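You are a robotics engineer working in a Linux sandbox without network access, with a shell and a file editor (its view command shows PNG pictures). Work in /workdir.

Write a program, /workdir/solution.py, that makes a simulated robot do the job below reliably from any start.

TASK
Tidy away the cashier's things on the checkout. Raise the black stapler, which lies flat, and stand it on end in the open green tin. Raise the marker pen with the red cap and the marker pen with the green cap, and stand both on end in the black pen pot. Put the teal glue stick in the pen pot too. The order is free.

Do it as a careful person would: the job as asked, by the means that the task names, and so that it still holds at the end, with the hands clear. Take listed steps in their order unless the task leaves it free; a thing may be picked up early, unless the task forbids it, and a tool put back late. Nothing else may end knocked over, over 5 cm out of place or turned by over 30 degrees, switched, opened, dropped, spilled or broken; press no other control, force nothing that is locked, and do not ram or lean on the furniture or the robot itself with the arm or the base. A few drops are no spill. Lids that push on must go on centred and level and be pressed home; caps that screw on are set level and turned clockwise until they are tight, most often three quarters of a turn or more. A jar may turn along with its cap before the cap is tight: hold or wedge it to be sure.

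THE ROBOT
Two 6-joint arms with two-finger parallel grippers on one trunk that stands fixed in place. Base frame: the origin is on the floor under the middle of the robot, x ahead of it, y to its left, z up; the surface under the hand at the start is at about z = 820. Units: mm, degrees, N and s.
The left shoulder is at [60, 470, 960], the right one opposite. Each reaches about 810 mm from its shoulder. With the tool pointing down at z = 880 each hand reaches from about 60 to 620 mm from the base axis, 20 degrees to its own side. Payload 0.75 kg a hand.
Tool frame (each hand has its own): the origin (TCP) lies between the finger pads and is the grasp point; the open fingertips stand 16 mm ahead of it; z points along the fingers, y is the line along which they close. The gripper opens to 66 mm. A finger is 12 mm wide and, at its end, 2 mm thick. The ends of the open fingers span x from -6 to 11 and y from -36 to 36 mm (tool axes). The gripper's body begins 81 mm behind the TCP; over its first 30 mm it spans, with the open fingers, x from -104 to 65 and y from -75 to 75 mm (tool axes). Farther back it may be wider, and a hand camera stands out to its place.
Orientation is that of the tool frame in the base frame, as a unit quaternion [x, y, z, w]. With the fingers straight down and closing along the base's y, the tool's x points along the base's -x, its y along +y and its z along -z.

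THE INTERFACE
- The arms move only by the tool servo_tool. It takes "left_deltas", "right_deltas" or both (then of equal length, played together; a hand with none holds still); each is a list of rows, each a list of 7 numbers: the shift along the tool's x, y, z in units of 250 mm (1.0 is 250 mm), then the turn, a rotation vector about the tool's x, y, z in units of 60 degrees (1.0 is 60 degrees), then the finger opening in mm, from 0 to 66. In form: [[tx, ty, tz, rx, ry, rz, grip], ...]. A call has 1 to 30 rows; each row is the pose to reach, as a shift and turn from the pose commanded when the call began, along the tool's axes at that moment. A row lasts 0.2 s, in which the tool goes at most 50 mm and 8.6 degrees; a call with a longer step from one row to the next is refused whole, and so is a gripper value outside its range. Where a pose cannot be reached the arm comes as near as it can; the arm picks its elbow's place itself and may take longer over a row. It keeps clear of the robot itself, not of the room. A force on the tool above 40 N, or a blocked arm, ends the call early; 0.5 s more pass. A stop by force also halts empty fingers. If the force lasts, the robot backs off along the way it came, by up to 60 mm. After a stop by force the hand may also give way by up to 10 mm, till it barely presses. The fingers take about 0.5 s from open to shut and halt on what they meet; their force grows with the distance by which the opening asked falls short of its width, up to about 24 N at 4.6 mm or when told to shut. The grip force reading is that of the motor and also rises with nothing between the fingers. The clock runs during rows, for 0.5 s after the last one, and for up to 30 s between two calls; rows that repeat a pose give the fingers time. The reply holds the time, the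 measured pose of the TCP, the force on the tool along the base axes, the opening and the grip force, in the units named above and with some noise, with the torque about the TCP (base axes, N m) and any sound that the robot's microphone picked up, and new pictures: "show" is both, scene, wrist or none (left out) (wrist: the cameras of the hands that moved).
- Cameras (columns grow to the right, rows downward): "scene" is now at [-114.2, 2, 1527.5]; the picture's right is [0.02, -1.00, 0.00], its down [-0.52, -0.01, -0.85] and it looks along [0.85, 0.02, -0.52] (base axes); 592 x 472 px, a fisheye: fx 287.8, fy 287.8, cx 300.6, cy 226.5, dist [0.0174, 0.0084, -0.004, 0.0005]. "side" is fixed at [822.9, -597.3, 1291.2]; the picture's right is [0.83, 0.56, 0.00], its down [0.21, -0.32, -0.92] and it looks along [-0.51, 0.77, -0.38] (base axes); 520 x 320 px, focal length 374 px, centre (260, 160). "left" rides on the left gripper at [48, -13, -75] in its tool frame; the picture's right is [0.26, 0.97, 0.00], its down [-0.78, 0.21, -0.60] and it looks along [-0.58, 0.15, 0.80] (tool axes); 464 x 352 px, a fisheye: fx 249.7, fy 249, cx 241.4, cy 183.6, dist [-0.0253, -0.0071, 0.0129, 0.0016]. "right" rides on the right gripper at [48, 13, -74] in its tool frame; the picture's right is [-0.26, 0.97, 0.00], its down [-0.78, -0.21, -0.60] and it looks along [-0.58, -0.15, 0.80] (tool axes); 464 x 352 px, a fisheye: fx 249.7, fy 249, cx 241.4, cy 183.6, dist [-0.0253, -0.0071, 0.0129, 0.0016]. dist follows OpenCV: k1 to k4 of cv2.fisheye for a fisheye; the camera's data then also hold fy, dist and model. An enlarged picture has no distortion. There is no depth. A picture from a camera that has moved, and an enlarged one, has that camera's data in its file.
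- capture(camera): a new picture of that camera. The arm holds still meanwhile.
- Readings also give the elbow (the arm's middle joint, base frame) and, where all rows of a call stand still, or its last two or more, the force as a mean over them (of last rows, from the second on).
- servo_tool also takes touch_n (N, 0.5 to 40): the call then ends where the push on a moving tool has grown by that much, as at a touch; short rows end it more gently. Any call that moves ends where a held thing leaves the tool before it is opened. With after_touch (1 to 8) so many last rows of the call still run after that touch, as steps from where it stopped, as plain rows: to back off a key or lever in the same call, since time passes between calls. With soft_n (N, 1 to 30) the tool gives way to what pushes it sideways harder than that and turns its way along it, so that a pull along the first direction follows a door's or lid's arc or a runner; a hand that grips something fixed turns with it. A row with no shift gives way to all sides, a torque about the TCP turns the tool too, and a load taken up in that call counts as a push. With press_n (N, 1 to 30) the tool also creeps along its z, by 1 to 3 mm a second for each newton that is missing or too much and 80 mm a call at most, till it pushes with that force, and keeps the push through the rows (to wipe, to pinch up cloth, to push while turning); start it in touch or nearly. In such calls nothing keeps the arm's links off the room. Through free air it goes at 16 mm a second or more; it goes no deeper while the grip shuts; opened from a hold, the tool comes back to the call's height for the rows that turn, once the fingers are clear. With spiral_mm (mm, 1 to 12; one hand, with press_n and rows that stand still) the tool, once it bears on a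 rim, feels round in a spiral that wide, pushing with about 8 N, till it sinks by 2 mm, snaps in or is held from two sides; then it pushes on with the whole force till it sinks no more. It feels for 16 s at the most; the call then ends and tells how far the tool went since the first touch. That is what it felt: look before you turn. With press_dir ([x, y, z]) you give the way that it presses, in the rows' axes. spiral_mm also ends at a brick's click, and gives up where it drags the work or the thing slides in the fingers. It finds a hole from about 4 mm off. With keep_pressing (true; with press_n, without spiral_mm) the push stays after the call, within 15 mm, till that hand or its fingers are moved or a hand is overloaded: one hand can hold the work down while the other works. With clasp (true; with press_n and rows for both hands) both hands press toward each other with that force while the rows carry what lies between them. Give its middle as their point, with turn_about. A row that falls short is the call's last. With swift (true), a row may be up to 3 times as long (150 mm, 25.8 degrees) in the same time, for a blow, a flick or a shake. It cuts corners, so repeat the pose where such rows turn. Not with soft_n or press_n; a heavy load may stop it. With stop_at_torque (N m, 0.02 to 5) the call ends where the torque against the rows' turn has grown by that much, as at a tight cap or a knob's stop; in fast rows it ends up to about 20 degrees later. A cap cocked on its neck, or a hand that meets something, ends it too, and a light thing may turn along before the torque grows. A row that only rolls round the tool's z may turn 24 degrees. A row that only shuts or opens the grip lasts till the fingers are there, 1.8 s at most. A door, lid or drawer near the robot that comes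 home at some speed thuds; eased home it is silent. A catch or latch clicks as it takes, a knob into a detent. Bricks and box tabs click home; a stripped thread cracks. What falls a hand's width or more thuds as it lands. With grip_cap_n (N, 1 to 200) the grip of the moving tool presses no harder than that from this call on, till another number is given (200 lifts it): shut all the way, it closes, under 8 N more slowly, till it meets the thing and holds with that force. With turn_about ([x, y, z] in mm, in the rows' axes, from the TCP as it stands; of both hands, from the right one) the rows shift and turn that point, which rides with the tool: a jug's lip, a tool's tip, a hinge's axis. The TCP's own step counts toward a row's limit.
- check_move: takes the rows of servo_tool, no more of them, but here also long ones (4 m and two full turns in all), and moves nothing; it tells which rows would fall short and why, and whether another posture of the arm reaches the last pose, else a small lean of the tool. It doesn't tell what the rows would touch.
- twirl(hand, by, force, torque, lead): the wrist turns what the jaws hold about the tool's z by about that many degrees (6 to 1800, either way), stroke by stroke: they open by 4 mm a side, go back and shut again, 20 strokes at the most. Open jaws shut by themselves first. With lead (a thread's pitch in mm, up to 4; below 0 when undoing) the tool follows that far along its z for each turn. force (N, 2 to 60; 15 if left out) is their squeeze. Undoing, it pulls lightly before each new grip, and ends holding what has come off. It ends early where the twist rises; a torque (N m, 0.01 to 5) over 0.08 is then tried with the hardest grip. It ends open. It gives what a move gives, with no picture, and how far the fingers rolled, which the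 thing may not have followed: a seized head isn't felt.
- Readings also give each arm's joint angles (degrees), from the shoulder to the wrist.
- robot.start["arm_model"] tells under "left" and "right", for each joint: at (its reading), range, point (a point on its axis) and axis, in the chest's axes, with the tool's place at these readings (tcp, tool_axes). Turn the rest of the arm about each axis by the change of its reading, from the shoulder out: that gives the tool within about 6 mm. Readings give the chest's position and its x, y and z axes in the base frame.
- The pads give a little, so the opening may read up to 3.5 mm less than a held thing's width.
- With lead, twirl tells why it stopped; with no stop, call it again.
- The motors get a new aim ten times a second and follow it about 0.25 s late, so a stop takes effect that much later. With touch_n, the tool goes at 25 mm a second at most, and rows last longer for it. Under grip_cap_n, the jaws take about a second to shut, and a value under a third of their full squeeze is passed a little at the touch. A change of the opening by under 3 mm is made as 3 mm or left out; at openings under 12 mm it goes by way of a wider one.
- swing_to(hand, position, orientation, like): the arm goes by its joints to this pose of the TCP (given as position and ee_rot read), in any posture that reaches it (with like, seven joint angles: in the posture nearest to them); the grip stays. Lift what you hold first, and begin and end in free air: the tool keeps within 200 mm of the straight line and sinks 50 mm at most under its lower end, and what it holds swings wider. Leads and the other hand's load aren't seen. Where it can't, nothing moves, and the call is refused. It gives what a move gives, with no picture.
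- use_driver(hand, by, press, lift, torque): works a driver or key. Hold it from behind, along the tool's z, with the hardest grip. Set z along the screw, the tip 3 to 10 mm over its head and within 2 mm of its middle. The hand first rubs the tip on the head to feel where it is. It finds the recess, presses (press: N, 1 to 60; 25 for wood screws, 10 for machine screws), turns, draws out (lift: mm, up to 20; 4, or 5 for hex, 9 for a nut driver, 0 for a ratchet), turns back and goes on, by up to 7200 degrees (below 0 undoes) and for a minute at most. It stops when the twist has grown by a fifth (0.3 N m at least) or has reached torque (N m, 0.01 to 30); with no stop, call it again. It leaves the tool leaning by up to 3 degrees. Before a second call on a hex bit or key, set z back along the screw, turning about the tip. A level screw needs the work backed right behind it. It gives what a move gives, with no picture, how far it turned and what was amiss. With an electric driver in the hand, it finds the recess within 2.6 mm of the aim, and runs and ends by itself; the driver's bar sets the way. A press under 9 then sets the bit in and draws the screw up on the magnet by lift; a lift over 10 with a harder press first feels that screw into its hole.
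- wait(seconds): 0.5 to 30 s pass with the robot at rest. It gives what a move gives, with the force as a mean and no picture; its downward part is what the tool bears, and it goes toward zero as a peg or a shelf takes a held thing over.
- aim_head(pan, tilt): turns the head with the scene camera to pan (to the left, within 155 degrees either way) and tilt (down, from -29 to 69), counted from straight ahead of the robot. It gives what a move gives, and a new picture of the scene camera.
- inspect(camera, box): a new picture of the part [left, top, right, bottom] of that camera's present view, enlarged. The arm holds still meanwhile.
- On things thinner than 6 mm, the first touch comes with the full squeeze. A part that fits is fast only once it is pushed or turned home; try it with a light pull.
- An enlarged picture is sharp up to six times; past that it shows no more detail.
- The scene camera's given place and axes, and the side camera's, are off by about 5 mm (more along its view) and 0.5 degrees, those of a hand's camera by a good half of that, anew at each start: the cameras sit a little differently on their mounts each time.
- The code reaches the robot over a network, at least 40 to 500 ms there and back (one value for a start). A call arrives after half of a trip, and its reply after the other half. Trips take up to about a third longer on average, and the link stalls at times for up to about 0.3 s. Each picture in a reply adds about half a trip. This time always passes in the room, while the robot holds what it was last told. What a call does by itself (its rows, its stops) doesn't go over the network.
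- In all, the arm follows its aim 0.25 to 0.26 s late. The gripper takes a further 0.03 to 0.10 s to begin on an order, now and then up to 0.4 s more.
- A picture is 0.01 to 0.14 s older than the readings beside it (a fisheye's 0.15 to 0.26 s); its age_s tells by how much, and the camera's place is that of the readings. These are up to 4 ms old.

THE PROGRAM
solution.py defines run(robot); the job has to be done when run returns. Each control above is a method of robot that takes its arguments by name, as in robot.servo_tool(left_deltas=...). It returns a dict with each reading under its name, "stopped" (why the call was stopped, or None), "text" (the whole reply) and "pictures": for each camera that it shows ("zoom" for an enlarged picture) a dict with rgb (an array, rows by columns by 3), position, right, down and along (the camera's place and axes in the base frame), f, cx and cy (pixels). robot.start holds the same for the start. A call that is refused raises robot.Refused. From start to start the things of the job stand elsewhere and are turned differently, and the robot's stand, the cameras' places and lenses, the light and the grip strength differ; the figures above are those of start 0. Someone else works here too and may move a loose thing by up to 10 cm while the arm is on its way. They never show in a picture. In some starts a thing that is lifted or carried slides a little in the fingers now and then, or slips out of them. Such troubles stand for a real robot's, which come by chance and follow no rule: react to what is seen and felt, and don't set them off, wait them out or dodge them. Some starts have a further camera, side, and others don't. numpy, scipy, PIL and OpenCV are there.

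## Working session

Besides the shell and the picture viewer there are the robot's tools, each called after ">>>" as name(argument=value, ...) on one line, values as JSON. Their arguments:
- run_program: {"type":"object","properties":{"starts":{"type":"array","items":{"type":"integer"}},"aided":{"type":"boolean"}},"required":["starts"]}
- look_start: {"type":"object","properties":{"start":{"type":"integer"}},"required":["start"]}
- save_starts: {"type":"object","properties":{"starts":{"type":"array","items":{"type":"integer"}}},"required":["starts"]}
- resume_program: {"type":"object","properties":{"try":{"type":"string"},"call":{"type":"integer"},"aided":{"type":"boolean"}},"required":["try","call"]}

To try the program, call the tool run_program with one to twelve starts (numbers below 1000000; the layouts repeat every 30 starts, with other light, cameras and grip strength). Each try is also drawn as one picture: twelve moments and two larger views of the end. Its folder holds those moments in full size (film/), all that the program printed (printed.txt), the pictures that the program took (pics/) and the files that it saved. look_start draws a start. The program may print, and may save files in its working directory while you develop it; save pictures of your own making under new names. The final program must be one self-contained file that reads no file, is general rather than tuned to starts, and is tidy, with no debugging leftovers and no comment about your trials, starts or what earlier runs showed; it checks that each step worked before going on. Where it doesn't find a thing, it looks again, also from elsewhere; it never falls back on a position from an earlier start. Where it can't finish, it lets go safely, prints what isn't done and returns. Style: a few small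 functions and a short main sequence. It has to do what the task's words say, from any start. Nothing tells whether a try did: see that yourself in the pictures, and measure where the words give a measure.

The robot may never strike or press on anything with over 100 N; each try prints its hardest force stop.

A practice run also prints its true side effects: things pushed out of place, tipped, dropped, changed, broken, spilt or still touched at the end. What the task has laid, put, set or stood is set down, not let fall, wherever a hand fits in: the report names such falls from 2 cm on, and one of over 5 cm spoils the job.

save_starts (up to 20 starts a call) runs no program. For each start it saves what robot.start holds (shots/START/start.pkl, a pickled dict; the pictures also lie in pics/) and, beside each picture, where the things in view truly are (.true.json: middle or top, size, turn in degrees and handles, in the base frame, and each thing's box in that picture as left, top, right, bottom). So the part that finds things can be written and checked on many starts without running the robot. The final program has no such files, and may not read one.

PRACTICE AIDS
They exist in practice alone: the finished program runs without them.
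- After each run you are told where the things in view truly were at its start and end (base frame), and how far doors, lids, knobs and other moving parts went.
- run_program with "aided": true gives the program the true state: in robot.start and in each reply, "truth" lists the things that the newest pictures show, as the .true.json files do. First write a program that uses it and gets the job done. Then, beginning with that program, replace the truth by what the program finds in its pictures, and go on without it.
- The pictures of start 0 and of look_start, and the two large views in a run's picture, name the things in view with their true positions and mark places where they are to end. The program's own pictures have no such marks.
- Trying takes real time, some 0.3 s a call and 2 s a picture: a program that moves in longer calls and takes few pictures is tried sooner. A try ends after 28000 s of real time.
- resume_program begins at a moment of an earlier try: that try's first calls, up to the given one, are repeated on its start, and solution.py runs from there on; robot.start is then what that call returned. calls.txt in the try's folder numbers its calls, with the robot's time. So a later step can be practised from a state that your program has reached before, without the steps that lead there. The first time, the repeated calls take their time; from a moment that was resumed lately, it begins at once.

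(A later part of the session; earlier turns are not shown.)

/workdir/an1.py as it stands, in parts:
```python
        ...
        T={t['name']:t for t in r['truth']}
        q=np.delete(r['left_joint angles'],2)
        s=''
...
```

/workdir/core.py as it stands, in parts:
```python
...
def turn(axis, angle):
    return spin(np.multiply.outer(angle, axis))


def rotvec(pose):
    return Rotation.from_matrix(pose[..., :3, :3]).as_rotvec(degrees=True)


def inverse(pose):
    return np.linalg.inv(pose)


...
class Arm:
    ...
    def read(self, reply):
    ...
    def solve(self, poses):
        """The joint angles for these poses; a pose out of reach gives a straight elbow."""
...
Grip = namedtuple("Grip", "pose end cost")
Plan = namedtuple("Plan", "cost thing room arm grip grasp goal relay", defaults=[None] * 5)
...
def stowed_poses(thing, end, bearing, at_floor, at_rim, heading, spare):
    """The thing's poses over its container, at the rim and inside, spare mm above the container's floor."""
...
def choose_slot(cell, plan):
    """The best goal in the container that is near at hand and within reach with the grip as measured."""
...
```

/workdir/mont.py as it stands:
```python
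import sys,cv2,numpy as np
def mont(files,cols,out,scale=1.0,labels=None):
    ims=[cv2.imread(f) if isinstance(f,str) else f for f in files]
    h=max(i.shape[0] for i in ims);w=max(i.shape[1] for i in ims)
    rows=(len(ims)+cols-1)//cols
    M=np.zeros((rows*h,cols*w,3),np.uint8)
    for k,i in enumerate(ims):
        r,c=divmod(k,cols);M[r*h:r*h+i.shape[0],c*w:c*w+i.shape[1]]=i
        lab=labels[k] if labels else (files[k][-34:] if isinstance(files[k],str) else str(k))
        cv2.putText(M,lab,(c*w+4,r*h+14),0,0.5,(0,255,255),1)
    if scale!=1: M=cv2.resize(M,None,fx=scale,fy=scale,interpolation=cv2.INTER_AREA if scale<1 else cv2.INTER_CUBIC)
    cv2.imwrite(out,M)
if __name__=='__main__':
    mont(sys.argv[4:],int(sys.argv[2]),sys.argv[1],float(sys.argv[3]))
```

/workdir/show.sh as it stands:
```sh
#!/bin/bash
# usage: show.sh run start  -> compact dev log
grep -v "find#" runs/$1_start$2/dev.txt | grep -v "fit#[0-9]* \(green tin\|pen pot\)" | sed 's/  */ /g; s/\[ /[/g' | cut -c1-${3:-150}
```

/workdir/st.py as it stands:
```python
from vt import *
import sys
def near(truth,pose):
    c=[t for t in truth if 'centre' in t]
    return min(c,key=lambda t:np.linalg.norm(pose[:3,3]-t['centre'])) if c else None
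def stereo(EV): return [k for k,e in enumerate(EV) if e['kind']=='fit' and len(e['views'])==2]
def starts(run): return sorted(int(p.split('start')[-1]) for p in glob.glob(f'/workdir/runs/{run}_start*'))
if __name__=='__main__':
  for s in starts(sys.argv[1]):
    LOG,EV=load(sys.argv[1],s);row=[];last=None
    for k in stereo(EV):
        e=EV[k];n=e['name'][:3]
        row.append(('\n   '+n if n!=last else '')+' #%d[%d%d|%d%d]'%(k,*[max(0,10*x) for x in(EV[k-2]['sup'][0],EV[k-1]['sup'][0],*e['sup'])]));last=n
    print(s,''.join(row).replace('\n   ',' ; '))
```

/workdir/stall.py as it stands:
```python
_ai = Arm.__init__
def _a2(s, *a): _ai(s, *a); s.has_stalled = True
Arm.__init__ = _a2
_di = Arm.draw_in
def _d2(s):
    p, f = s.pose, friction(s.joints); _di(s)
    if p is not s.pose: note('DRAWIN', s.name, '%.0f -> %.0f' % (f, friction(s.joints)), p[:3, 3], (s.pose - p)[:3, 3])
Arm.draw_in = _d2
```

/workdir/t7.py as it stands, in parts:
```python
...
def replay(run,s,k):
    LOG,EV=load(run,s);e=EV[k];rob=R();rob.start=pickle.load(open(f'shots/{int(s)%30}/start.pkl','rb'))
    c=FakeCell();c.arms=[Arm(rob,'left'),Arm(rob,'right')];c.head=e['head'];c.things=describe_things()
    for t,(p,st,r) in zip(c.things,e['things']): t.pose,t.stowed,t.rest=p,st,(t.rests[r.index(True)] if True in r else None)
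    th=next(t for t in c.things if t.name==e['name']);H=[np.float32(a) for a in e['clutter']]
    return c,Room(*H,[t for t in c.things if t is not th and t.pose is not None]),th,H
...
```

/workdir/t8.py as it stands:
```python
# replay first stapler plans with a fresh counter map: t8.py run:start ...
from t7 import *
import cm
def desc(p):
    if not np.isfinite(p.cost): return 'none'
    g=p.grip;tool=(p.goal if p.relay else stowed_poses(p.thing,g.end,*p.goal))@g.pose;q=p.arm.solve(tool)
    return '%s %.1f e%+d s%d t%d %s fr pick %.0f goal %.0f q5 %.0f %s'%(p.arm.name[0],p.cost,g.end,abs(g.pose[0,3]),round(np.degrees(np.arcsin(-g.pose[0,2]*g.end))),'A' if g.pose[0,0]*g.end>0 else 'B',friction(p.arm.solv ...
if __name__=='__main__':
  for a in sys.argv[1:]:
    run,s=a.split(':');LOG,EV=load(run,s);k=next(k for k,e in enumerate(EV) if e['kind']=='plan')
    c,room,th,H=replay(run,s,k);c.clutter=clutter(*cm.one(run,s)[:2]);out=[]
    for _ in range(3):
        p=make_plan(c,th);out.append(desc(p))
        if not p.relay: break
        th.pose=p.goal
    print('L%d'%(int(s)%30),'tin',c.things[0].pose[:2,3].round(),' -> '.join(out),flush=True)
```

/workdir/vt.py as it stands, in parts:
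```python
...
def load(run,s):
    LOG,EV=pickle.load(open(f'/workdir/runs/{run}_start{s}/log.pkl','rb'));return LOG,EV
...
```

>>> run_program(starts=[82,91,97,98,84,87,72,80,118,70,85,79], aided=true)

```text
start 82: the program ran to its end; ended at 504 s after 272 calls; force stops 0; side effects: none; picture: runs/021_start82/film.png
truly, at the start (base frame, mm): stapler middle [411.0, 58.0, 836.0], turned 106.0 degrees; marker pen middle [574.0, 293.0, 829.0], turned 97.0 degrees; pot of pens top [447.0, -84.0, 824.0], turned 95.0 degrees; marker pen middle [631.0, -247.0, 829.0], turned 116.0 degrees; glue stick middle [467.0, -342.0, 868.0], turned 169.0 degrees; stapler arm middle [411.0, 60.0, 861.0], turned to -0.0 degrees (shut 0.0, open 9.0); pen pot middle [447.0, -84.0, 869.0], turned 95.0 degrees; coffee tin middle [609.0, -70.0, 875.0], turned 154.0 degrees
truly, at the end (base frame, mm): stapler middle [606.0, -53.0, 926.0], turned -65.0 degrees; marker pen middle [450.0, -107.0, 892.0], turned -83.0 degrees; pot of pens top [446.0, -82.0, 824.0], turned 94.0 degrees; marker pen middle [431.0, -75.0, 892.0], turned 172.0 degrees; glue stick middle [458.0, -63.0, 872.0], turned 171.0 degrees
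truly, parts that move: stapler arm turns from 0 (shut) to 9 (open) degrees: -0 at the start, -0 to -0 on the way, -0 at the end; checkout first door turns from 0 (shut) to 100 (open) degrees: 0 at the start, 0 to 0 on the way, 0 at the end; checkout second drawer slides from 0 (shut) to 640 (open) mm: 0 at the start, 0 to 0 on the way, 0 at the end

start 91: the program ran to its end; ended at 353 s after 222 calls; force stops 0; side effects: none; picture: runs/021_start91/film.png
truly, at the start (base frame, mm): stapler middle [455.0, -13.0, 836.0], turned -65.0 degrees; marker pen middle [328.0, 211.0, 829.0], turned -67.0 degrees; pot of pens top [325.0, -79.0, 824.0], turned 95.0 degrees; marker pen middle [515.0, -270.0, 829.0], turned 39.0 degrees; glue stick middle [414.0, -401.0, 868.0], turned 144.0 degrees; pen pot middle [325.0, -79.0, 869.0], turned 95.0 degrees; stapler arm middle [456.0, -14.0, 861.0], turned to -0.0 degrees (shut 0.0, open 9.0); coffee tin middle [632.0, -49.0, 875.0], turned 170.0 degrees; pepper sauce bottle middle [606.0, -385.0, 902.0], turned -94.0 degrees
truly, at the end (base frame, mm): stapler middle [648.0, -45.0, 925.0], turned -43.0 degrees; marker pen middle [314.0, -93.0, 892.0], turned 162.0 degrees; pot of pens top [326.0, -78.0, 824.0], turned 95.0 degrees; marker pen middle [344.0, -84.0, 891.0], turned 127.0 degrees; glue stick middle [313.0, -58.0, 872.0], turned -150.0 degrees; tea box middle [566.0, -502.0, 860.0], turned -82.0 degrees; food tin middle [536.0, -630.0, 875.0], turned -75.0 degrees; pepper sauce bottle middle [606.0, -385.0, 902.0], turned -94.0 degrees
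truly, parts that move: stapler arm turns from 0 (shut) to 9 (open) degrees: -0 at the start, -0 to -0 on the way, -0 at the end; checkout second drawer slides from 0 (shut) to 640 (open) mm: 0 at the start, 0 to 0 on the way, 0 at the end; checkout first door turns from 0 (shut) to 100 (open) degrees: 0 at the start, 0 to 0 on the way, 0 at the end
Setback: the red marker is not where it was.

start 97: the program ran to its end; ended at 332 s after 225 calls; force stops 0; side effects: none; picture: runs/021_start97/film.png
truly, at the start (base frame, mm): stapler middle [529.0, 84.0, 836.0], turned 29.0 degrees; marker pen middle [390.0, 362.0, 829.0], turned -171.0 degrees; pot of pens top [451.0, -72.0, 824.0], turned -170.0 degrees; marker pen middle [649.0, -70.0, 829.0], turned 21.0 degrees; glue stick middle [548.0, -245.0, 868.0], turned 14.0 degrees; pen pot middle [451.0, -72.0, 869.0], turned -170.0 degrees; snowman figure middle [643.0, 640.0, 987.0], turned 3.0 degrees; stapler arm middle [531.0, 85.0, 861.0], turned to -0.0 degrees (shut 0.0, open 9.0); shoe polish jar middle [611.0, 521.0, 857.0], turned 3.0 degrees
truly, at the end (base frame, mm): stapler middle [682.0, 82.0, 926.0], turned 98.0 degrees; marker pen middle [432.0, -68.0, 891.0], turned -79.0 degrees; pot of pens top [449.0, -71.0, 824.0], turned -167.0 degrees; marker pen middle [462.0, -82.0, 891.0], turned 118.0 degrees; glue stick middle [456.0, -48.0, 872.0], turned 117.0 degrees; snowman figure middle [643.0, 640.0, 987.0], turned 3.0 degrees; shoe polish jar middle [611.0, 521.0, 857.0], turned 3.0 degrees
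truly, parts that move: stapler arm turns from 0 (shut) to 9 (open) degrees: -0 at the start, -0 to -0 on the way, -0 at the end; checkout second drawer slides from 0 (shut) to 640 (open) mm: 0 at the start, 0 to 0 on the way, 0 at the end; checkout first door turns from 0 (shut) to 100 (open) degrees: 0 at the start, 0 to 0 on the way, 0 at the end

start 98: the program ran to its end; ended at 463 s after 270 calls; force stops 0; side effects: none; picture: runs/021_start98/film.png
truly, at the start (base frame, mm): stapler middle [380.0, 66.0, 836.0], turned -3.0 degrees; marker pen middle [323.0, 329.0, 829.0], turned -118.0 degrees; pot of pens top [338.0, -139.0, 824.0], turned 175.0 degrees; marker pen middle [634.0, -152.0, 829.0], turned 117.0 degrees; glue stick middle [496.0, -286.0, 868.0], turned -74.0 degrees; pen pot middle [338.0, -139.0, 869.0], turned 175.0 degrees; stapler arm middle [382.0, 65.0, 861.0], turned to -0.0 degrees (shut 0.0, open 9.0); coffee tin middle [555.0, -4.0, 875.0], turned -4.0 degrees
truly, at the end (base frame, mm): stapler middle [556.0, -23.0, 926.0], turned 105.0 degrees; marker pen middle [334.0, -156.0, 892.0], turned -15.0 degrees; pot of pens top [337.0, -139.0, 824.0], turned 175.0 degrees; marker pen middle [344.0, -126.0, 891.0], turned 120.0 degrees; glue stick middle [316.0, -129.0, 872.0], turned 121.0 degrees; snowman figure middle [632.0, 594.0, 987.0], turned 1.0 degrees; food tin middle [596.0, -540.0, 875.0], turned -69.0 degrees; shoe polish jar middle [597.0, 475.0, 857.0], turned 1.0 degrees; pen pot middle [337.0, -139.0, 869.0], turned 175.0 degrees; tea box middle [613.0, -410.0, 860.0], turned -77.0 degrees
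truly, parts that move: stapler arm turns from 0 (shut) to 9 (open) degrees: -0 at the start, -0 to -0 on the way, -0 at the end; checkout first door turns from 0 (shut) to 100 (open) degrees: 0 at the start, 0 to 0 on the way, 0 at the end; checkout second drawer slides from 0 (shut) to 640 (open) mm: 0 at the start, 0 to 0 on the way, 0 at the end
Setback: the left hand cannot reach.
Setback: the left hand cannot reach.
Setback: the left hand cannot reach.

start 84: the program ran to its end; ended at 367 s after 239 calls; force stops 0; side effects: none; picture: runs/021_start84/film.png
truly, at the start (base frame, mm): stapler middle [470.0, 105.0, 836.0], turned 38.0 degrees; marker pen middle [462.0, 278.0, 829.0], turned -27.0 degrees; pot of pens top [326.0, -105.0, 824.0], turned 110.0 degrees; marker pen middle [606.0, -138.0, 829.0], turned 7.0 degrees; glue stick middle [368.0, -204.0, 868.0], turned 58.0 degrees; pen pot middle [326.0, -105.0, 869.0], turned 110.0 degrees; stapler arm middle [471.0, 106.0, 861.0], turned to -0.0 degrees (shut 0.0, open 9.0); coffee tin middle [477.0, -54.0, 875.0], turned 173.0 degrees
truly, at the end (base frame, mm): stapler middle [474.0, -73.0, 926.0], turned 100.0 degrees; marker pen middle [307.0, -125.0, 892.0], turned -34.0 degrees; pot of pens top [320.0, -106.0, 824.0], turned 113.0 degrees; marker pen middle [328.0, -100.0, 891.0], turned 90.0 degrees; glue stick middle [301.0, -91.0, 872.0], turned 63.0 degrees; food tin middle [547.0, -583.0, 875.0], turned -73.0 degrees; tea box middle [574.0, -454.0, 860.0], turned -81.0 degrees; snowman figure middle [666.0, 545.0, 987.0], turned -3.0 degrees; food tin middle [562.0, -684.0, 875.0], turned -93.0 degrees; pepper sauce bottle middle [610.0, -336.0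, 902.0], turned -93.0 degrees
truly, parts that move: stapler arm turns from 0 (shut) to 9 (open) degrees: -0 at the start, -0 to -0 on the way, -0 at the end; checkout second drawer slides from 0 (shut) to 640 (open) mm: 0 at the start, 0 to 0 on the way, 0 at the end
Setback: the green marker is not where it was.

start 87: the program ran to its end; ended at 349 s after 257 calls; force stops 0; side effects: none; picture: runs/021_start87/film.png
truly, at the start (base frame, mm): stapler middle [443.0, 86.0, 836.0], turned -7.0 degrees; grounds tin top [584.0, -29.0, 824.0], turned -33.0 degrees; marker pen middle [376.0, 344.0, 829.0], turned -22.0 degrees; pot of pens top [376.0, 8.0, 824.0], turned 100.0 degrees; marker pen middle [493.0, -126.0, 829.0], turned -14.0 degrees; glue stick middle [476.0, -303.0, 868.0], turned 92.0 degrees; pen pot middle [376.0, 8.0, 869.0], turned 100.0 degrees; stapler arm middle [444.0, 86.0, 861.0], turned to -0.0 degrees (shut 0.0, open 9.0); coffee tin middle [584.0, -29.0, 875.0], turned -33.0 degrees
truly, at the end (base frame, mm): stapler middle [586.0, -47.0, 925.0], turned -106.0 degrees; grounds tin top [584.0, -29.0, 824.0], turned -33.0 degrees; marker pen middle [389.0, -2.0, 892.0], turned -105.0 degrees; pot of pens top [374.0, 8.0, 824.0], turned 100.0 degrees; marker pen middle [359.0, 0.0, 891.0], turned 123.0 degrees; glue stick middle [373.0, 30.0, 872.0], turned 123.0 degrees; food tin middle [570.0, -565.0, 875.0], turned -74.0 degrees; tea box middle [600.0, -437.0, 860.0], turned -82.0 degrees
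truly, parts that move: stapler arm turns from 0 (shut) to 9 (open) degrees: -0 at the start, -0 to -0 on the way, -0 at the end; checkout second drawer slides from 0 (shut) to 640 (open) mm: 0 at the start, 0 to 0 on the way, 0 at the end; checkout first door turns from 0 (shut) to 100 (open) degrees: 0 at the start, 0 to 0 on the way, 0 at the end

start 72: the program ran to its end; ended at 472 s after 278 calls; force stops 0; side effects: none; picture: runs/021_start72/film.png
truly, at the start (base frame, mm): stapler middle [359.0, 62.0, 836.0], turned 24.0 degrees; marker pen middle [414.0, 280.0, 829.0], turned 109.0 degrees; pot of pens top [329.0, -69.0, 824.0], turned 31.0 degrees; marker pen middle [449.0, -145.0, 829.0], turned 63.0 degrees; glue stick middle [380.0, -377.0, 868.0], turned 154.0 degrees; stapler arm middle [360.0, 63.0, 861.0], turned to -0.0 degrees (shut 0.0, open 9.0); pen pot middle [329.0, -69.0, 869.0], turned 31.0 degrees; pepper sauce bottle middle [590.0, -373.0, 902.0], turned -95.0 degrees; coffee tin middle [654.0, -76.0, 875.0], turned -130.0 degrees
truly, at the end (base frame, mm): stapler middle [652.0, -58.0, 926.0], turned -70.0 degrees; marker pen middle [313.0, -75.0, 891.0], turned -100.0 degrees; pot of pens top [330.0, -68.0, 824.0], turned 31.0 degrees; marker pen middle [349.0, -83.0, 892.0], turned 150.0 degrees; glue stick middle [326.0, -45.0, 872.0], turned 163.0 degrees; food tin middle [519.0, -618.0, 875.0], turned -75.0 degrees; tea box middle [550.0, -490.0, 860.0], turned -83.0 degrees; pepper sauce bottle middle [590.0, -373.0, 902.0], turned -95.0 degrees; food tin middle [530.0, -719.0, 875.0], turned -95.0 degrees; snowman figure middle [681.0, 505.0, 987.0], turned -5.0 degrees
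truly, parts that move: stapler arm turns from 0 (shut) to 9 (open) degrees: -0 at the start, -0 to 1.2 on the way, -0 at the end; checkout second drawer slides from 0 (shut) to 640 (open) mm: 0 at the start, 0 to 0 on the way, 0 at the end; checkout first door turns from 0 (shut) to 100 (open) degrees: 0 at the start, 0 to 0 on the way, 0 at the end
Setback: the stapler is not where it was.

start 80: the program ran to its end; ended at 419 s after 261 calls; force stops 0; side effects: none; picture: runs/021_start80/film.png
truly, at the start (base frame, mm): stapler middle [462.0, 69.0, 836.0], turned 76.0 degrees; marker pen middle [308.0, 167.0, 829.0], turned -135.0 degrees; pot of pens top [409.0, -79.0, 824.0], turned -107.0 degrees; marker pen middle [440.0, -270.0, 829.0], turned 61.0 degrees; glue stick middle [552.0, -260.0, 868.0], turned 99.0 degrees; pen pot middle [409.0, -79.0, 869.0], turned -107.0 degrees; stapler arm middle [462.0, 70.0, 861.0], turned to -0.0 degrees (shut 0.0, open 9.0); coffee tin middle [586.0, -54.0, 875.0], turned 162.0 degrees; pepper sauce bottle middle [642.0, -391.0, 902.0], turned -87.0 degrees
truly, at the end (base frame, mm): stapler middle [581.0, -46.0, 925.0], turned -175.0 degrees; marker pen middle [425.0, -92.0, 892.0], turned 102.0 degrees; pot of pens top [408.0, -81.0, 824.0], turned -108.0 degrees; marker pen middle [393.0, -85.0, 891.0], turned 76.0 degrees; glue stick middle [416.0, -60.0, 872.0], turned 156.0 degrees; snowman figure middle [609.0, 492.0, 987.0], turned 3.0 degrees; shoe polish jar middle [577.0, 372.0, 857.0], turned 3.0 degrees
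truly, parts that move: stapler arm turns from 0 (shut) to 9 (open) degrees: -0 at the start, -0 to -0 on the way, -0 at the end; checkout first door turns from 0 (shut) to 100 (open) degrees: 0 at the start, 0 to 0 on the way, 0 at the end; checkout second drawer slides from 0 (shut) to 640 (open) mm: 0 at the start, 0 to 0 on the way, 0 at the end
Setback: the green marker is not where it was.

start 118: the program ran to its end; ended at 410 s after 248 calls; force stops 0; side effects: none; picture: runs/021_start118/film.png
truly, at the start (base frame, mm): stapler middle [332.0, -76.0, 836.0], turned 103.0 degrees; grounds tin top [658.0, -256.0, 824.0], turned -173.0 degrees; marker pen middle [376.0, 83.0, 829.0], turned -74.0 degrees; pot of pens top [453.0, -295.0, 824.0], turned -124.0 degrees; marker pen middle [511.0, -485.0, 829.0], turned 84.0 degrees; glue stick middle [430.0, -496.0, 868.0], turned -5.0 degrees; pen pot middle [453.0, -295.0, 869.0], turned -124.0 degrees; snowman figure middle [706.0, 321.0, 987.0], turned -6.0 degrees; stapler arm middle [331.0, -75.0, 861.0], turned to -0.0 degrees (shut 0.0, open 9.0); pepper sauce bottle middle [608.0, -557.0, 902.0], turned -96.0 degrees
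truly, at the end (base frame, mm): stapler middle [668.0, -242.0, 926.0], turned -112.0 degrees; grounds tin top [658.0, -256.0, 824.0], turned -173.0 degrees; marker pen middle [429.0, -288.0, 892.0], turned 122.0 degrees; pot of pens top [451.0, -297.0, 824.0], turned -124.0 degrees; marker pen middle [445.0, -313.0, 891.0], turned 75.0 degrees; glue stick middle [466.0, -284.0, 872.0], turned 24.0 degrees; pen pot middle [451.0, -297.0, 869.0], turned -124.0 degrees; pepper sauce bottle middle [608.0, -557.0, 902.0], turned -96.0 degrees
truly, parts that move: stapler arm turns from 0 (shut) to 9 (open) degrees: -0 at the start, -0 to -0 on the way, -0 at the end; checkout first door turns from 0 (shut) to 100 (open) degrees: 0 at the start, 0 to 0 on the way, 0 at the end; checkout second drawer slides from 0 (shut) to 640 (open) mm: 0 at the start, 0 to 0 on the way, 0 at the end
Setback: stopped in row 5 (right hand): the held thing left the tool.
Setback: the red marker has slipped out.
Setback: the red marker has slipped out.

start 70: the program ran to its end; ended at 388 s after 223 calls; force stops 0; side effects: none; picture: runs/021_start70/film.png
truly, at the start (base frame, mm): stapler middle [419.0, 53.0, 836.0], turned -155.0 degrees; marker pen middle [334.0, 353.0, 829.0], turned -97.0 degrees; marker pen middle [475.0, -166.0, 829.0], turned -152.0 degrees; glue stick middle [418.0, -290.0, 868.0], turned 142.0 degrees; stapler arm middle [418.0, 53.0, 861.0], turned to -0.0 degrees (shut 0.0, open 9.0); pen pot middle [452.0, -60.0, 869.0], turned 149.0 degrees; pepper sauce bottle middle [610.0, -336.0, 902.0], turned -88.0 degrees; coffee tin middle [641.0, -94.0, 875.0], turned -132.0 degrees
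truly, at the end (base frame, mm): stapler middle [651.0, -84.0, 925.0], turned -4.0 degrees; marker pen middle [434.0, -59.0, 891.0], turned -78.0 degrees; pot of pens top [455.0, -60.0, 824.0], turned 148.0 degrees; marker pen middle [454.0, -79.0, 892.0], turned 29.0 degrees; glue stick middle [459.0, -42.0, 872.0], turned 146.0 degrees; snowman figure middle [591.0, 547.0, 987.0], turned 2.0 degrees; shoe polish jar middle [557.0, 428.0, 857.0], turned 2.0 degrees; food tin middle [569.0, -587.0, 875.0], turned -68.0 degrees; tea box middle [584.0, -457.0, 860.0], turned -76.0 degrees; pepper sauce bottle middle [610.0, -336.0, 902.0], turned -88.0 degrees
truly, parts that move: stapler arm turns from 0 (shut) to 9 (open) degrees: -0 at the start, -0 to -0 on the way, -0 at the end; checkout second drawer slides from 0 (shut) to 640 (open) mm: 0 at the start, 0 to 0 on the way, 0 at the end; checkout first door turns from 0 (shut) to 100 (open) degrees: 0 at the start, 0 to 0 on the way, 0 at the end

start 85: the program ran to its end; ended at 470 s after 238 calls; force stops 0; side effects: none; picture: runs/021_start85/film.png
truly, at the start (base frame, mm): stapler middle [405.0, 47.0, 836.0], turned 75.0 degrees; marker pen middle [301.0, 217.0, 829.0], turned 98.0 degrees; pot of pens top [299.0, -55.0, 824.0], turned -62.0 degrees; marker pen middle [475.0, -240.0, 829.0], turned -20.0 degrees; glue stick middle [481.0, -350.0, 868.0], turned -83.0 degrees; stapler arm middle [405.0, 48.0, 861.0], turned to -0.0 degrees (shut 0.0, open 9.0); pen pot middle [299.0, -55.0, 869.0], turned -62.0 degrees; pepper sauce bottle middle [587.0, -364.0, 902.0], turned -90.0 degrees; tea box middle [556.0, -484.0, 860.0], turned -78.0 degrees; coffee tin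 middle [630.0, -43.0, 875.0], turned 149.0 degrees
truly, at the end (base frame, mm): stapler middle [627.0, -38.0, 927.0], turned 29.0 degrees; marker pen middle [274.0, -61.0, 891.0], turned -37.0 degrees; pot of pens top [299.0, -54.0, 824.0], turned -62.0 degrees; marker pen middle [301.0, -71.0, 891.0], turned 100.0 degrees; glue stick middle [288.0, -33.0, 872.0], turned 46.0 degrees; snowman figure middle [604.0, 519.0, 987.0], turned 0.0 degrees; tea box middle [556.0, -484.0, 860.0], turned -78.0 degrees; food tin middle [536.0, -614.0, 875.0], turned -70.0 degrees; shoe polish jar middle [566.0, 401.0, 857.0], turned 0.0 degrees; pepper sauce bottle middle [587.0, -364.0, 902.0], turned -90.0 degrees
truly, parts that move: stapler arm turns from 0 (shut) to 9 (open) degrees: -0 at the start, -0 to -0 on the way, -0 at the end; checkout first door turns from 0 (shut) to 100 (open) degrees: 0 at the start, 0 to 0 on the way, 0 at the end; checkout second drawer slides from 0 (shut) to 640 (open) mm: 0 at the start, 0 to 0 on the way, 0 at the end

start 79: the program ran to its end; ended at 498 s after 306 calls; force stops 0; side effects: none; picture: runs/021_start79/film.png
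truly, at the start (base frame, mm): stapler middle [421.0, 69.0, 836.0], turned 161.0 degrees; marker pen middle [405.0, 251.0, 829.0], turned 43.0 degrees; pot of pens top [439.0, -126.0, 824.0], turned 173.0 degrees; marker pen middle [486.0, -274.0, 829.0], turned 107.0 degrees; glue stick middle [567.0, -273.0, 868.0], turned -87.0 degrees; stapler arm middle [420.0, 69.0, 861.0], turned to -0.0 degrees (shut 0.0, open 9.0); pen pot middle [439.0, -126.0, 869.0], turned 173.0 degrees; coffee tin middle [628.0, -122.0, 875.0], turned 177.0 degrees
truly, at the end (base frame, mm): stapler middle [644.0, -125.0, 925.0], turned -61.0 degrees; marker pen middle [461.0, -140.0, 897.0], turned 72.0 degrees; pot of pens top [436.0, -126.0, 824.0], turned 174.0 degrees; marker pen middle [420.0, -128.0, 891.0], turned 108.0 degrees; glue stick middle [439.0, -102.0, 872.0], turned -29.0 degrees; snowman figure middle [601.0, 501.0, 987.0], turned 4.0 degrees; shoe polish jar middle [571.0, 381.0, 857.0], turned 4.0 degrees
truly, parts that move: stapler arm turns from 0 (shut) to 9 (open) degrees: -0 at the start, -0 to 0.1 on the way, -0 at the end; checkout first door turns from 0 (shut) to 100 (open) degrees: 0 at the start, 0 to 0 on the way, 0 at the end; checkout second drawer slides from 0 (shut) to 640 (open) mm: 0 at the start, 0 to 0 on the way, 0 at the end
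```

```bash
cd /workdir; cp -r src src_v5; grep -h DRAWIN runs/021_start*/dev.txt | sed 's/  */ /g' | cut -c1-90; ./show.sh 021 79 165 | grep -v "settle" | tail -22; ./show.sh 021 79 165 | tail -14; ls runs/021_start79/film
```

```text
 101.8 c48 DRAWIN right 36 -> 27 [414.8 94.2 887.2] [-23.1 -43.4 45.4]
 321.6 c195 DRAWIN right 35 -> 25 [ 458. -191.9 1077.8] [-65.6 -18.6 58. ]
 140.7 c73 DRAWIN right 34 -> 26 [421.1 91.9 883.4] [-27.3 -44.2 42.1]
 192.0 c103 DRAWIN right 29 -> 25 [ 582.6 -101.3 1061.9] [-30.3 -17.8 24.2]
 335.7 c180 DRAWIN right 29 -> 25 [ 608. -206.6 878.3] [-24.5 -13.2 31.8]
 50.8 c37 DRAWIN left 41 -> 28 [491. 83.1 885.5] [-42.4 34.8 56.1]
 52.0 c31 DRAWIN right 32 -> 28 [462.5 -36.9 882.1] [-17.4 -18.9 25. ]
 45.5 c32 DRAWIN left 31 -> 27 [509.6 83.2 886.2] [-19.5 19.4 27.5]
 240.4 c136 DRAWIN right 37 -> 27 [ 607.9 -116.4 879.4] [-41.5 -27.3 66.6]
 341.3 c197 DRAWIN left 29 -> 25 [ 334.8 -142.5 1080.7] [-19.5 25.7 23.9]
 358.1 c211 fit#76 green marker d [1.1 -1.5 -9.5] rot [0.2 1.7 -0.3] sup [0.84] err [-7.8 -2.4 -9.5] tilt 0 yaw 43.0
 360.8 c213 fit#77 green marker d [1.4 2.1 1.4] rot [-0.1 -0.2 0.3] sup [0.8] err [-6.4 -0.3 -8.1] tilt 0 yaw 43.0
 369.3 c220 grip l 32 w 32.0 f 0.0
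 373.6 c224 grip l 0 w 15.6 f 33.3
 391.7 c234 grip l 52 w 52.5 f 0.2
 401.8 c241 inside#80 stapler x [1.3 -1.5 9.8] sup 0.95 err [-31.2 -1. 1. ] tilt 93 yaw -61.0
 401.8 c242 inside#81 glue stick x [-0.2 0.1 10. ] sup 0.73 err [-4.7 4.6 0.5] tilt 0 yaw -30.0
 401.8 c243 inside#82 red marker x [-0. -0.1 -10. ] sup 0.69 err [-3.4 5.9 0.5] tilt 90 yaw 101.0
 401.8 c245 PLAN#84 green marker right cost 1.3 e+1 s47 t21 A r0 y0 [330. 16. 23. 84. -1.] 4.3s
 420.6 c248 fit#85 green marker d [9.9 -5.3 -1.1] rot [-1.1 0.3 1.7] sup [0.8] err [6.2 -5.1 -1.2] tilt 18 yaw -121.0
 423.1 c250 fit#86 green marker d [-1.5 1.7 -0.7] rot [0.1 -0.2 0.1] sup [0.79] err [4.7 -3.4 -1.8] tilt 18 yaw -121.0
 431.6 c257 grip r 32 w 31.5 f 0.0
 436.9 c262 grip r 0 w 16.6 f 32.9
 447.4 c268 fit#89 green marker d [-0.3 3.1 9.6] rot [4.2 3.8 -6.6] sup [0.56, 0.64] err [-5.6 7.1 1.1] tilt 91 yaw -49.0
 450.8 c271 fit#92 green marker d [-0.4 0.2 -0.7] rot [-3.6 -5.5 0.4] sup [0.54, 0.58] err [-6.2 7.3 0.3] tilt 90 yaw 96.0
 453.8 c274 fit#95 green marker d [-2.6 1.1 1. ] rot [0.1 -1. -0.5] sup [0.56, 0.7] err [-8.1 7.5 1.4] tilt 88 yaw -26.0
 466.4 c283 grip r 28 w 27.6 f 0.0
 482.1 c297 inside#103 stapler x [0.1 -1.8 9.8] sup 0.91 err [-26.5 0.3 1. ] tilt 93 yaw -61.0
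 482.1 c298 inside#104 glue stick x [-0.2 0.1 10. ] sup 0.73 err [-4.6 4.6 0.5] tilt 0 yaw -29.0
 482.1 c299 inside#105 red marker x [-0. -0.1 -10. ] sup 0.69 err [-3.8 5.7 0.3] tilt 90 yaw 108.0
 482.1 c300 inside#106 green marker x [1.4 -0.6 9.9] sup 0.39 err [-10.2 10. -5.4] tilt 90 yaw 72.0
 482.1 c306 END
 453.8 c274 fit#95 green marker d [-2.6 1.1 1. ] rot [0.1 -1. -0.5] sup [0.56, 0.7] err [-8.1 7.5 1.4] tilt 88 yaw -26.0
 456.6 c275 settle r n 1 goal [455.1 -147. 1033.1] err [0.1 -0.4 -0.3] rot 0.4 e2 -0.10 F [-14.4, -4.6, -1.7] w 16.6
 458.4 c276 settle r n 1 goal [455.1 -147. 1005.1] err [2.1 -0.8 -1.5] rot 0.2 e2 -0.25 F [4.1, 0.3, 5.2] w 16.6
 460.3 c277 settle r n 1 goal [455.1 -147. 941.1] err [0.3 -0.3 -0.3] rot 0.6 e2 0.19 F [4.3, -0.1, 5.2] w 16.6
 461.2 c278 settle r n 1 goal [455.1 -147. 936.1] err [1.6 -0. 1.9] rot 0.6 e2 0.20 F [-1.5, -1.0, 8.9] w 16.6
 462.2 c279 settle r n 1 goal [455.1 -147. 933.1] err [1.3 -0.1 4.8] rot 0.6 e2 0.59 F [-7.4, -4.6, 11.0] w 16.6
 463.1 c280 settle r n 1 goal [455.1 -147. 930.1] err [1.5 -0. 7.7] rot 1.0 e2 1.25 BEAR F [-11.5, -4.9, 16.0] w 16.6
 466.4 c283 grip r 28 w 27.6 f 0.0
 469.8 c284 settle r n 1 goal [453.3 -179.7 1045.5] err [1. -0.5 -0.9] rot 0.5 e2 -2.10 F [-1.4, 0.9, -9.6] w 27.6
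 482.1 c297 inside#103 stapler x [0.1 -1.8 9.8] sup 0.91 err [-26.5 0.3 1. ] tilt 93 yaw -61.0
 482.1 c298 inside#104 glue stick x [-0.2 0.1 10. ] sup 0.73 err [-4.6 4.6 0.5] tilt 0 yaw -29.0
 482.1 c299 inside#105 red marker x [-0. -0.1 -10. ] sup 0.69 err [-3.8 5.7 0.3] tilt 90 yaw 108.0
 482.1 c300 inside#106 green marker x [1.4 -0.6 9.9] sup 0.39 err [-10.2 10. -5.4] tilt 90 yaw 72.0
 482.1 c306 END
00_0s.png
01_23s.png
02_57s.png
03_78s.png
04_106s.png
05_132s.png
06_168s.png
07_219s.png
08_281s.png
09_333s.png
10_423s.png
11_498s.png
```

```bash
cd /workdir && ./show.sh 021 98 165 | grep -B7 -A5 "cannot reach" | head -40; python3 rel.py 021 | tail -14
```

```text
 312.4 c179 settle l n 1 goal [295.5 280.9 840.4] err [0.9 -0.7 -0.1] rot 0.2 e2 -0.10 F [1.2, -3.3, 7.7] w 52.1
 313.4 c180 settle l n 1 goal [295.5 280.9 837.4] err [0.3 0.4 -0.3] rot 0.3 e2 -0.06 F [2.0, -3.6, 8.6] w 51.8
 314.9 c181 grip l 32 w 31.9 f 0.6
 315.9 c182 settle l n 1 goal [295.5 280.9 834.4] err [1.3 0.1 1.9] rot 0.5 e2 0.39 F [1.6, -1.2, 10.5] w 31.9
 316.9 c183 settle l n 1 goal [295.5 280.9 831.4] err [1.6 -0.1 4.6] rot 0.7 e2 1.13 BEAR F [-5.8, 8.1, 24.4] w 31.3
 319.5 c185 grip l 0 w 18.9 f 33.4
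 330.6 c191 fit#71 green marker d [-9.3 7.7 -14.3] rot [-0.7 -0.3 4. ] sup [0.71, 0.44] err [-1.2 9.5 -2.2] tilt 86 yaw -88.0
 330.6 c191 SETBACK the left hand cannot reach
 330.6 c193 fit#74 green marker d [-0.8 0.2 0.5] rot [-0.2 -0.2 3.4] sup [0.72, 0.48] err [-2. 9.7 -1.7] tilt 86 yaw -89.0
 330.6 c193 SETBACK the left hand cannot reach
 330.6 c195 fit#77 green marker d [1.3 -0.5 -1.5] rot [-0. -0.3 5.7] sup [0.71, 0.35] err [-0.8 9.2 -3.2] tilt 86 yaw -90.0
 330.6 c195 SETBACK the left hand cannot reach
 341.3 c197 DRAWIN left 29 -> 25 [334.8 -142.5 1080.7] [-19.5 25.7 23.9]
 349.5 c200 settle l n 1 goal [325.7 42.9 853.3] err [-0.1 0.4 -0.3] rot 0.3 e2 0.01 F [1.7, -2.4, 6.1] w 18.9
 350.5 c201 settle l n 1 goal [325.7 42.9 848.3] err [-0.5 -0.5 -0.2] rot 0.2 e2 -0.10 F [-1.8, 2.3, 5.6] w 18.9
 351.6 c202 settle l n 1 goal [325.7 42.9 845.3] err [0. -0.9 1.3] rot 0.2 e2 -0.02 F [-0.5, -0.8, 7.7] w 18.9
 352.6 c203 settle l n 1 goal [325.7 42.9 842.3] err [0.1 -1.3 0.6] rot 0.6 e2 0.08 F [0.8, -3.2, 6.7] w 18.9
sta e+1 s20 t35 B 021  79 r cost 3.4 w 31.2 r0 y0 [ 0. 0. 0. 48. -1.] | dz 17 z 925->925 tilt 88
sta e+1 s20 t49 A 021  79 l cost 12.2 w 31.5 r0 y0 RELAY [380. -10. 850.] | dz 14 z 836->836 tilt 0
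sta e+1 s20 t49 A 021  85 l cost 16.4 w 29.8 r0 y0 RELAY [460. -90. 850.] | dz 19 z 838->836 tilt 6
sta e+1 s29 t14 A 021  91 r cost 17.8 w 30.7 r8 y0 [ 0. 0. 0. 60. -1.] | dz 19 z 925->925 tilt 89
sta e+1 s29 t28 A 021  80 r cost 10.2 w 32.2 r4 y0 [ 0. 0. 0. 60. -1.] | dz 32 z 926->925 tilt 89
sta e+1 s38 t0 B 021  87 l cost 13.4 w 29.8 r8 y0 [ 0. 0. 0. 288. -1.] | dz 50 z 928->925 tilt 88
sta e-1 s20 t21 A 021  84 l cost 7.5 w 30.8 r8 y0 [ 0. 0. 0. 288. -1.] | dz 27 z 928->926 tilt 89
sta e-1 s20 t21 A 021  97 l cost 11.8 w 29.7 r8 y0 [ 0. 0. 0. 312. -1.] | dz 19 z 928->927 tilt 88
sta e-1 s20 t21 A 021  98 l cost 2.7 w 30.2 r0 y0 [ 0. 0. 0. 288. -1.] | dz 29 z 931->926 tilt 90
sta e-1 s20 t28 A 021 118 r cost 2.5 w 30.2 r0 y0 [ 0. 0. 0. 48. -1.] | dz 28 z 927->926 tilt 89
sta e-1 s20 t42 A 021  72 r cost 36.6 w 30.8 r0 y0 RELAY [ 380. -250. 850.] | dz 14 z 836->836 tilt 0
sta e-1 s29 t14 A 021  85 r cost 7.3 w 29.8 r0 y0 [ 0. 0. 0. 60. -1.] | dz 38 z 928->927 tilt 86
sta e-1 s29 t35 A 021  82 r cost 11.0 w 31.2 r0 y0 [ 0. 0. 0. 60. -1.] | dz 23 z 927->926 tilt 88
sta e-1 s38 t-7 B 021  72 r cost 27.9 w 29.2 r0 y0 [ 0. 0. 0. 72. -1.] | dz 34 z 929->926 tilt 90
```

```bash
cd /workdir && ./show.sh 021 79 165 | sed -n '/fit#77/,/fit#89/p' | grep -v inside | cut -c1-130; grep PLAN runs/021_start79/dev.txt | tail -2; cat ov.py | head -30; python3 ov.py 3 420 021:79:85,021:79:95,021:79:106 2>&1 | tail -2
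```

```text
 360.8 c213 fit#77 green marker d [1.4 2.1 1.4] rot [-0.1 -0.2 0.3] sup [0.8] err [-6.4 -0.3 -8.1] tilt 0 yaw 43.0
 362.6 c214 settle l n 1 goal [363.4 215.5 863.7] err [0.3 -1.4 0.8] rot 0.5 e2 0.03 F [1.0, -4.0, 6.2] w 52.3
 363.8 c215 settle l n 1 goal [365.9 219.7 853.3] err [-0.4 1.1 0.2] rot 0.3 e2 0.14 F [1.3, -3.4, 6.2] w 52.3
 364.7 c216 settle l n 1 goal [365.9 219.7 848.3] err [1. 1.1 -1.2] rot 0.2 e2 0.02 F [1.4, -3.7, 5.8] w 52.3
 365.6 c217 settle l n 1 goal [365.9 219.7 845.3] err [0.8 1.5 -0.6] rot 0.2 e2 0.04 F [0.4, 0.3, 5.6] w 52.3
 366.6 c218 settle l n 1 goal [365.9 219.7 842.3] err [-0.6 1.6 -1.4] rot 0.5 e2 -0.09 F [-6.2, 8.3, 5.1] w 52.3
 367.6 c219 settle l n 1 goal [365.9 219.7 839.3] err [-0.7 0.9 0.6] rot 0.3 e2 0.04 F [-4.3, 4.4, 9.3] w 51.2
 369.3 c220 grip l 32 w 32.0 f 0.0
 370.2 c221 settle l n 1 goal [365.9 219.7 836.3] err [0. -0.7 2.1] rot 0.2 e2 0.29 F [-3.2, 4.2, 7.1] w 31.7
 371.2 c222 settle l n 1 goal [365.9 219.7 833.3] err [0.4 -1.2 4.8] rot 0.5 e2 0.93 BEAR F [-2.3, -0.7, 16.5] w 30.7
 373.6 c224 grip l 0 w 15.6 f 33.3
 385.1 c228 settle l n 1 goal [383.5 110.7 854.3] err [1. 2.2 0.7] rot 0.4 e2 0.21 F [3.4, -2.0, 6.1] w 15.6
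 386.0 c229 settle l n 1 goal [383.5 110.7 849.3] err [1. 1.1 1. ] rot 0.3 e2 0.41 F [3.7, -0.2, 7.3] w 15.3
 387.0 c230 settle l n 1 goal [383.5 110.7 846.3] err [1.2 -0.5 0. ] rot 0.4 e2 0.43 F [4.4, -1.4, 7.4] w 15.3
 387.9 c231 settle l n 1 goal [383.5 110.7 843.3] err [-0.6 -1.3 0.5] rot 0.4 e2 0.45 F [3.1, 0.0, 7.7] w 15.3
 388.8 c232 settle l n 1 goal [383.5 110.7 840.3] err [-0.6 -1.4 3.1] rot 0.4 e2 0.77 BEAR F [-11.6, 8.1, 8.4] w 15.3
 391.7 c234 grip l 52 w 52.5 f 0.2
 401.8 c245 PLAN#84 green marker right cost 1.3 e+1 s47 t21 A r0 y0 [330. 16. 23. 84. -1.] 4.3s
 420.6 c248 fit#85 green marker d [9.9 -5.3 -1.1] rot [-1.1 0.3 1.7] sup [0.8] err [6.2 -5.1 -1.2] tilt 18 yaw -121.0
 423.1 c249 settle r n 1 goal [334.5 13.6 888.6] err [1. 0.2 -0. ] rot 0.4 e2 -0.18 F [-9.2, -14.9, 0.1] w 51.5
 423.1 c250 fit#86 green marker d [-1.5 1.7 -0.7] rot [0.1 -0.2 0.1] sup [0.79] err [4.7 -3.4 -1.8] tilt 18 yaw -121.0
 425.0 c251 settle r n 1 goal [337.5 26.5 864.8] err [1.6 -1.5 1.2] rot 0.3 e2 0.13 F [-8.0, -16.3, 1.5] w 51.5
 426.1 c252 settle r n 1 goal [339.1 29.4 853.8] err [-1.2 1.1 0.1] rot 0.3 e2 0.20 F [-8.7, -16.3, 2.6] w 51.5
 427.1 c253 settle r n 1 goal [339.1 29.4 848.8] err [-0.1 1.4 0.1] rot 0.4 e2 0.09 F [-8.0, -16.4, 1.6] w 51.5
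 428.0 c254 settle r n 1 goal [339.1 29.4 845.8] err [-0.3 1. 0.4] rot 0.4 e2 0.04 F [2.5, 4.6, 5.5] w 51.5
 429.1 c255 settle r n 1 goal [339.1 29.4 842.8] err [-2.3 -0.6 -2.3] rot 0.2 e2 0.05 F [3.3, 6.5, 4.9] w 51.5
 430.1 c256 settle r n 1 goal [339.1 29.4 839.8] err [-0.8 0.1 -1.2] rot 0.5 e2 -0.06 F [-10.7, -17.0, 1.1] w 51.5
 431.6 c257 grip r 32 w 31.5 f 0.0
 432.5 c258 settle r n 1 goal [339.1 29.4 836.8] err [0.3 -0.4 1.4] rot 0.1 e2 0.09 F [-7.2, -12.0, 2.3] w 31.5
 433.5 c259 settle r n 1 goal [339.1 29.4 833.8] err [0.8 -0.1 1.7] rot 0.3 e2 0.22 F [-6.9, -14.7, 3.9] w 31.5
 434.4 c260 settle r n 1 goal [339.1 29.4 830.8] err [1.6 1. 4.3] rot 0.7 e2 0.63 BEAR F [4.1, 6.3, 14.6] w 31.5
 436.9 c262 grip r 0 w 16.6 f 32.9
 447.4 c268 fit#89 green marker d [-0.3 3.1 9.6] rot [4.2 3.8 -6.6] sup [0.56, 0.64] err [-5.6 7.1 1.1] tilt 91 yaw -49.0
 335.2 c208 PLAN#75 green marker left cost 12.8 e-1 s47 t28 A r8 y0 RELAY [360.  70. 829.] 10.2s
 401.8 c245 PLAN#84 green marker right cost 1.3 e+1 s47 t21 A r0 y0 [330.  16.  23.  84.  -1.] 4.3s
# usage: ov.py cols size run:start:ev[,ev..] ...
from vt import *
import sys
SHN={t.name:t.shape for t in describe_things()}
def tile(v,name,pose,size,mm=260):
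    im=draw(v,SHN[name],pose);n=int(min(im.shape[0],mm*v.lens[0,0]/np.linalg.norm(pose[:3,3]-v.eye)/max(.5,(unit(pose[:3,3]-v.eye)@v.axes[2])**2)))
    return cv2.resize(crop(v,im,pose[:3,3],n),(size,size),interpolation=cv2.INTER_AREA)
if __name__=='__main__':
    ims=[];lab=[]
    for a in sys.argv[3:]:
        run,s,evs=a.split(':');LOG,EV=load(run,s)
        for k in map(int,evs.split(',')):
            e=EV[k]
            for d,su in zip(e['views'],e['sup']):
                ims.append(tile(evview(LOG,d),e['name'],e['pose'],int(sys.argv[2])));lab.append('%s #%d %.2f'%(s,k,su))
    mont(ims,int(sys.argv[1]),'view/a.png',1,lab)
    ^^^^^^^^^
ValueError: too many values to unpack (expected 3)
```

```bash
cd /workdir && python3 ov.py 3 400 021:79:95,106; python3 - <<'E'
from vt import *
LOG,EV=load('021',79)
for i in (279,280,281,282,283,284,299):
    for t in LOG[i]['truth'] or []:
        if t['name']=='marker pen' : print(i+1,t['centre'],t.get('tilt'),t.get('yaw'))
E
grep "find#1[01][0-9] green" runs/021_start79/dev.txt | sed 's/  */ /g'
```

```text
280 [460.0, -139.0, 898.0] 89 -31.0
280 [420.0, -128.0, 892.0] 90 147.0
281 [459.0, -139.0, 898.0] 88 -30.0
281 [420.0, -128.0, 892.0] 90 132.0
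282 [459.0, -139.0, 898.0] 88 -30.0
282 [420.0, -128.0, 892.0] 90 130.0
283 [461.0, -140.0, 897.0] 90 59.0
283 [420.0, -128.0, 891.0] 90 105.0
284 [461.0, -140.0, 897.0] 90 72.0
284 [420.0, -128.0, 891.0] 90 108.0
285 [461.0, -140.0, 897.0] 90 72.0
285 [420.0, -128.0, 891.0] 90 108.0
300 [461.0, -140.0, 897.0] 90 72.0
300 [420.0, -128.0, 891.0] 90 108.0
 482.1 c294 find#100 green tin [ 434.6 -124.7 875. ] d [-3.4 -8.7 -0. ] x [-0. -0. 10.] sup 0.18 
 482.1 c295 find#101 green tin [ 625.6 -465.2 875. ] d [-1.4 0.8 0. ] x [ 0. 0. 10.] sup 0.21 
 482.1 c302 find#107 green marker [ 616.9 -169.5 829. ] d [-10.1 2.5 -0. ] x [-9.8 2. -0. ] sup 0.46 err [155.9 -29.5 -68. ] tilt 90 yaw 72.0
 482.1 c303 find#108 green marker [ 616.8 -169.3 829. ] d [ 87.8 -11.3 -0. ] x [-9.8 2. 0. ] sup 0.46 err [155.8 -29.3 -68. ] tilt 90 yaw 72.0
 482.1 c304 find#109 green marker [ 729.7 -534. 829. ] d [-16.3 72. 0. ] x [ 2.6 -9.7 0. ] sup 0.44 err [ 268.7 -394. -68. ] tilt 90 yaw 72.0
 482.1 c305 find#110 green marker [ 616.4 -169.4 829. ] d [31.4 51.6 -0. ] x [-9.8 2.1 -0. ] sup 0.46 err [155.4 -29.4 -68. ] tilt 90 yaw 72.0
```

View /workdir/view/a.png

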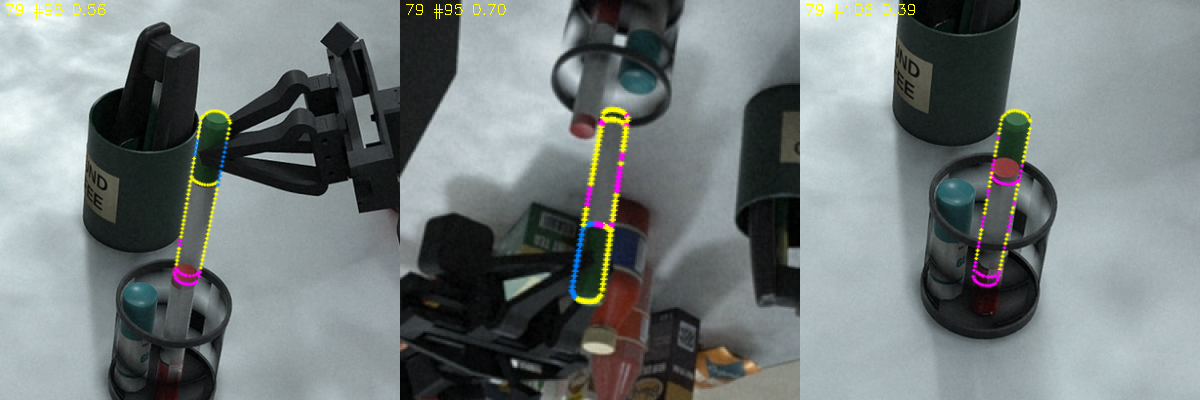

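```bash
cd /workdir && grep PLAN runs/021_start98/dev.txt | sed 's/  */ /g'; grep PLAN runs/021_start72/dev.txt | sed 's/  */ /g'; python3 - <<'E'
from t8 import *
LOG,EV=load('021',98);k=max(i for i in range(71) if EV[i]['kind']=='plan')
c,room,th,H=replay('021',98,k);c.clutter=H
r=next(x['r'] for x in LOG[190::-1] if 'left_joint angles' in x['r']);arm=c.arms[0];arm.read(r);print(arm.joints)
e=EV[71];tool=arm.pose
g0=Grip(inverse(e['guess'])@tool,np.sign(e['guess'][2,0]),0)
tw=rotvec(inverse(e['pose'])@e['guess'])[0];th.grip=Grip(inverse(e['pose']@turn(X,tw))@tool,g0.end,0)
goal=choose_slot(c,Plan(0,th,room,arm,g0));print(goal,arm.solve(stowed_poses(th,g0.end,*goal)@th.grip.pose))
E
```

```text
 5.7 c16 PLAN#6 stapler left cost 2.7 e-1 s20 t21 A r0 y0 [ 0. 0. 0. 288. -1.] 1.6s
 99.3 c67 PLAN#28 glue stick right cost 2.9 e+1 s37 t70 B r0 y0 [150. 21. 13. 144. -1.] 13.1s
 187.7 c114 PLAN#47 red marker right cost 37.2 e+1 s47 t14 A r24 y27 [30. 16. 23. 72. -1.] 10.1s
 287.0 c170 PLAN#66 green marker left cost 6.6 e+1 s47 t14 A r0 y0 [270. 16. 23. 264. -1.] 4.5s
 372.5 c220 PLAN#84 green marker left cost 8.1 e+1 s47 t14 A r0 y0 [270. 16. 23. 264. -1.] 5.1s
 5.2 c16 PLAN#6 stapler left cost 26.1 e+1 s20 t-7 B r0 y0 RELAY [340. 130. 850.] 22.9s
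 55.8 c32 PLAN#15 stapler right cost 36.6 e-1 s20 t42 A r0 y0 RELAY [ 380. -250. 850.] 11.9s
 131.3 c72 PLAN#24 stapler right cost 27.9 e-1 s38 t-7 B r0 y0 [ 0. 0. 0. 72. -1.] 4.9s
 225.1 c128 PLAN#46 glue stick right cost 3.1 e+1 s42 t70 A r0 y0 [135. 21. 13. 132. -1.] 9.0s
 304.2 c173 PLAN#65 red marker right cost 1.9 e-1 s47 t21 A r0 y0 [315. 16. 23. 132. -1.] 5.7s
 383.4 c223 PLAN#84 green marker left cost 1.8 e+1 s47 t21 A r0 y0 [195. 19. 23. 252. -1.] 5.0s
[ -55.2   34.2   61.9  -69.3   41.5 -101.8]
[270.  19.  23. 264.  -1.] [[ -54.8   36.7   55.3  -66.8   43.3 -106.4]
 [ -54.8   37.6   61.   -73.7   41.   -97.1]
 [ -54.8   44.5   69.5  -92.    39.1  -73.3]]
```

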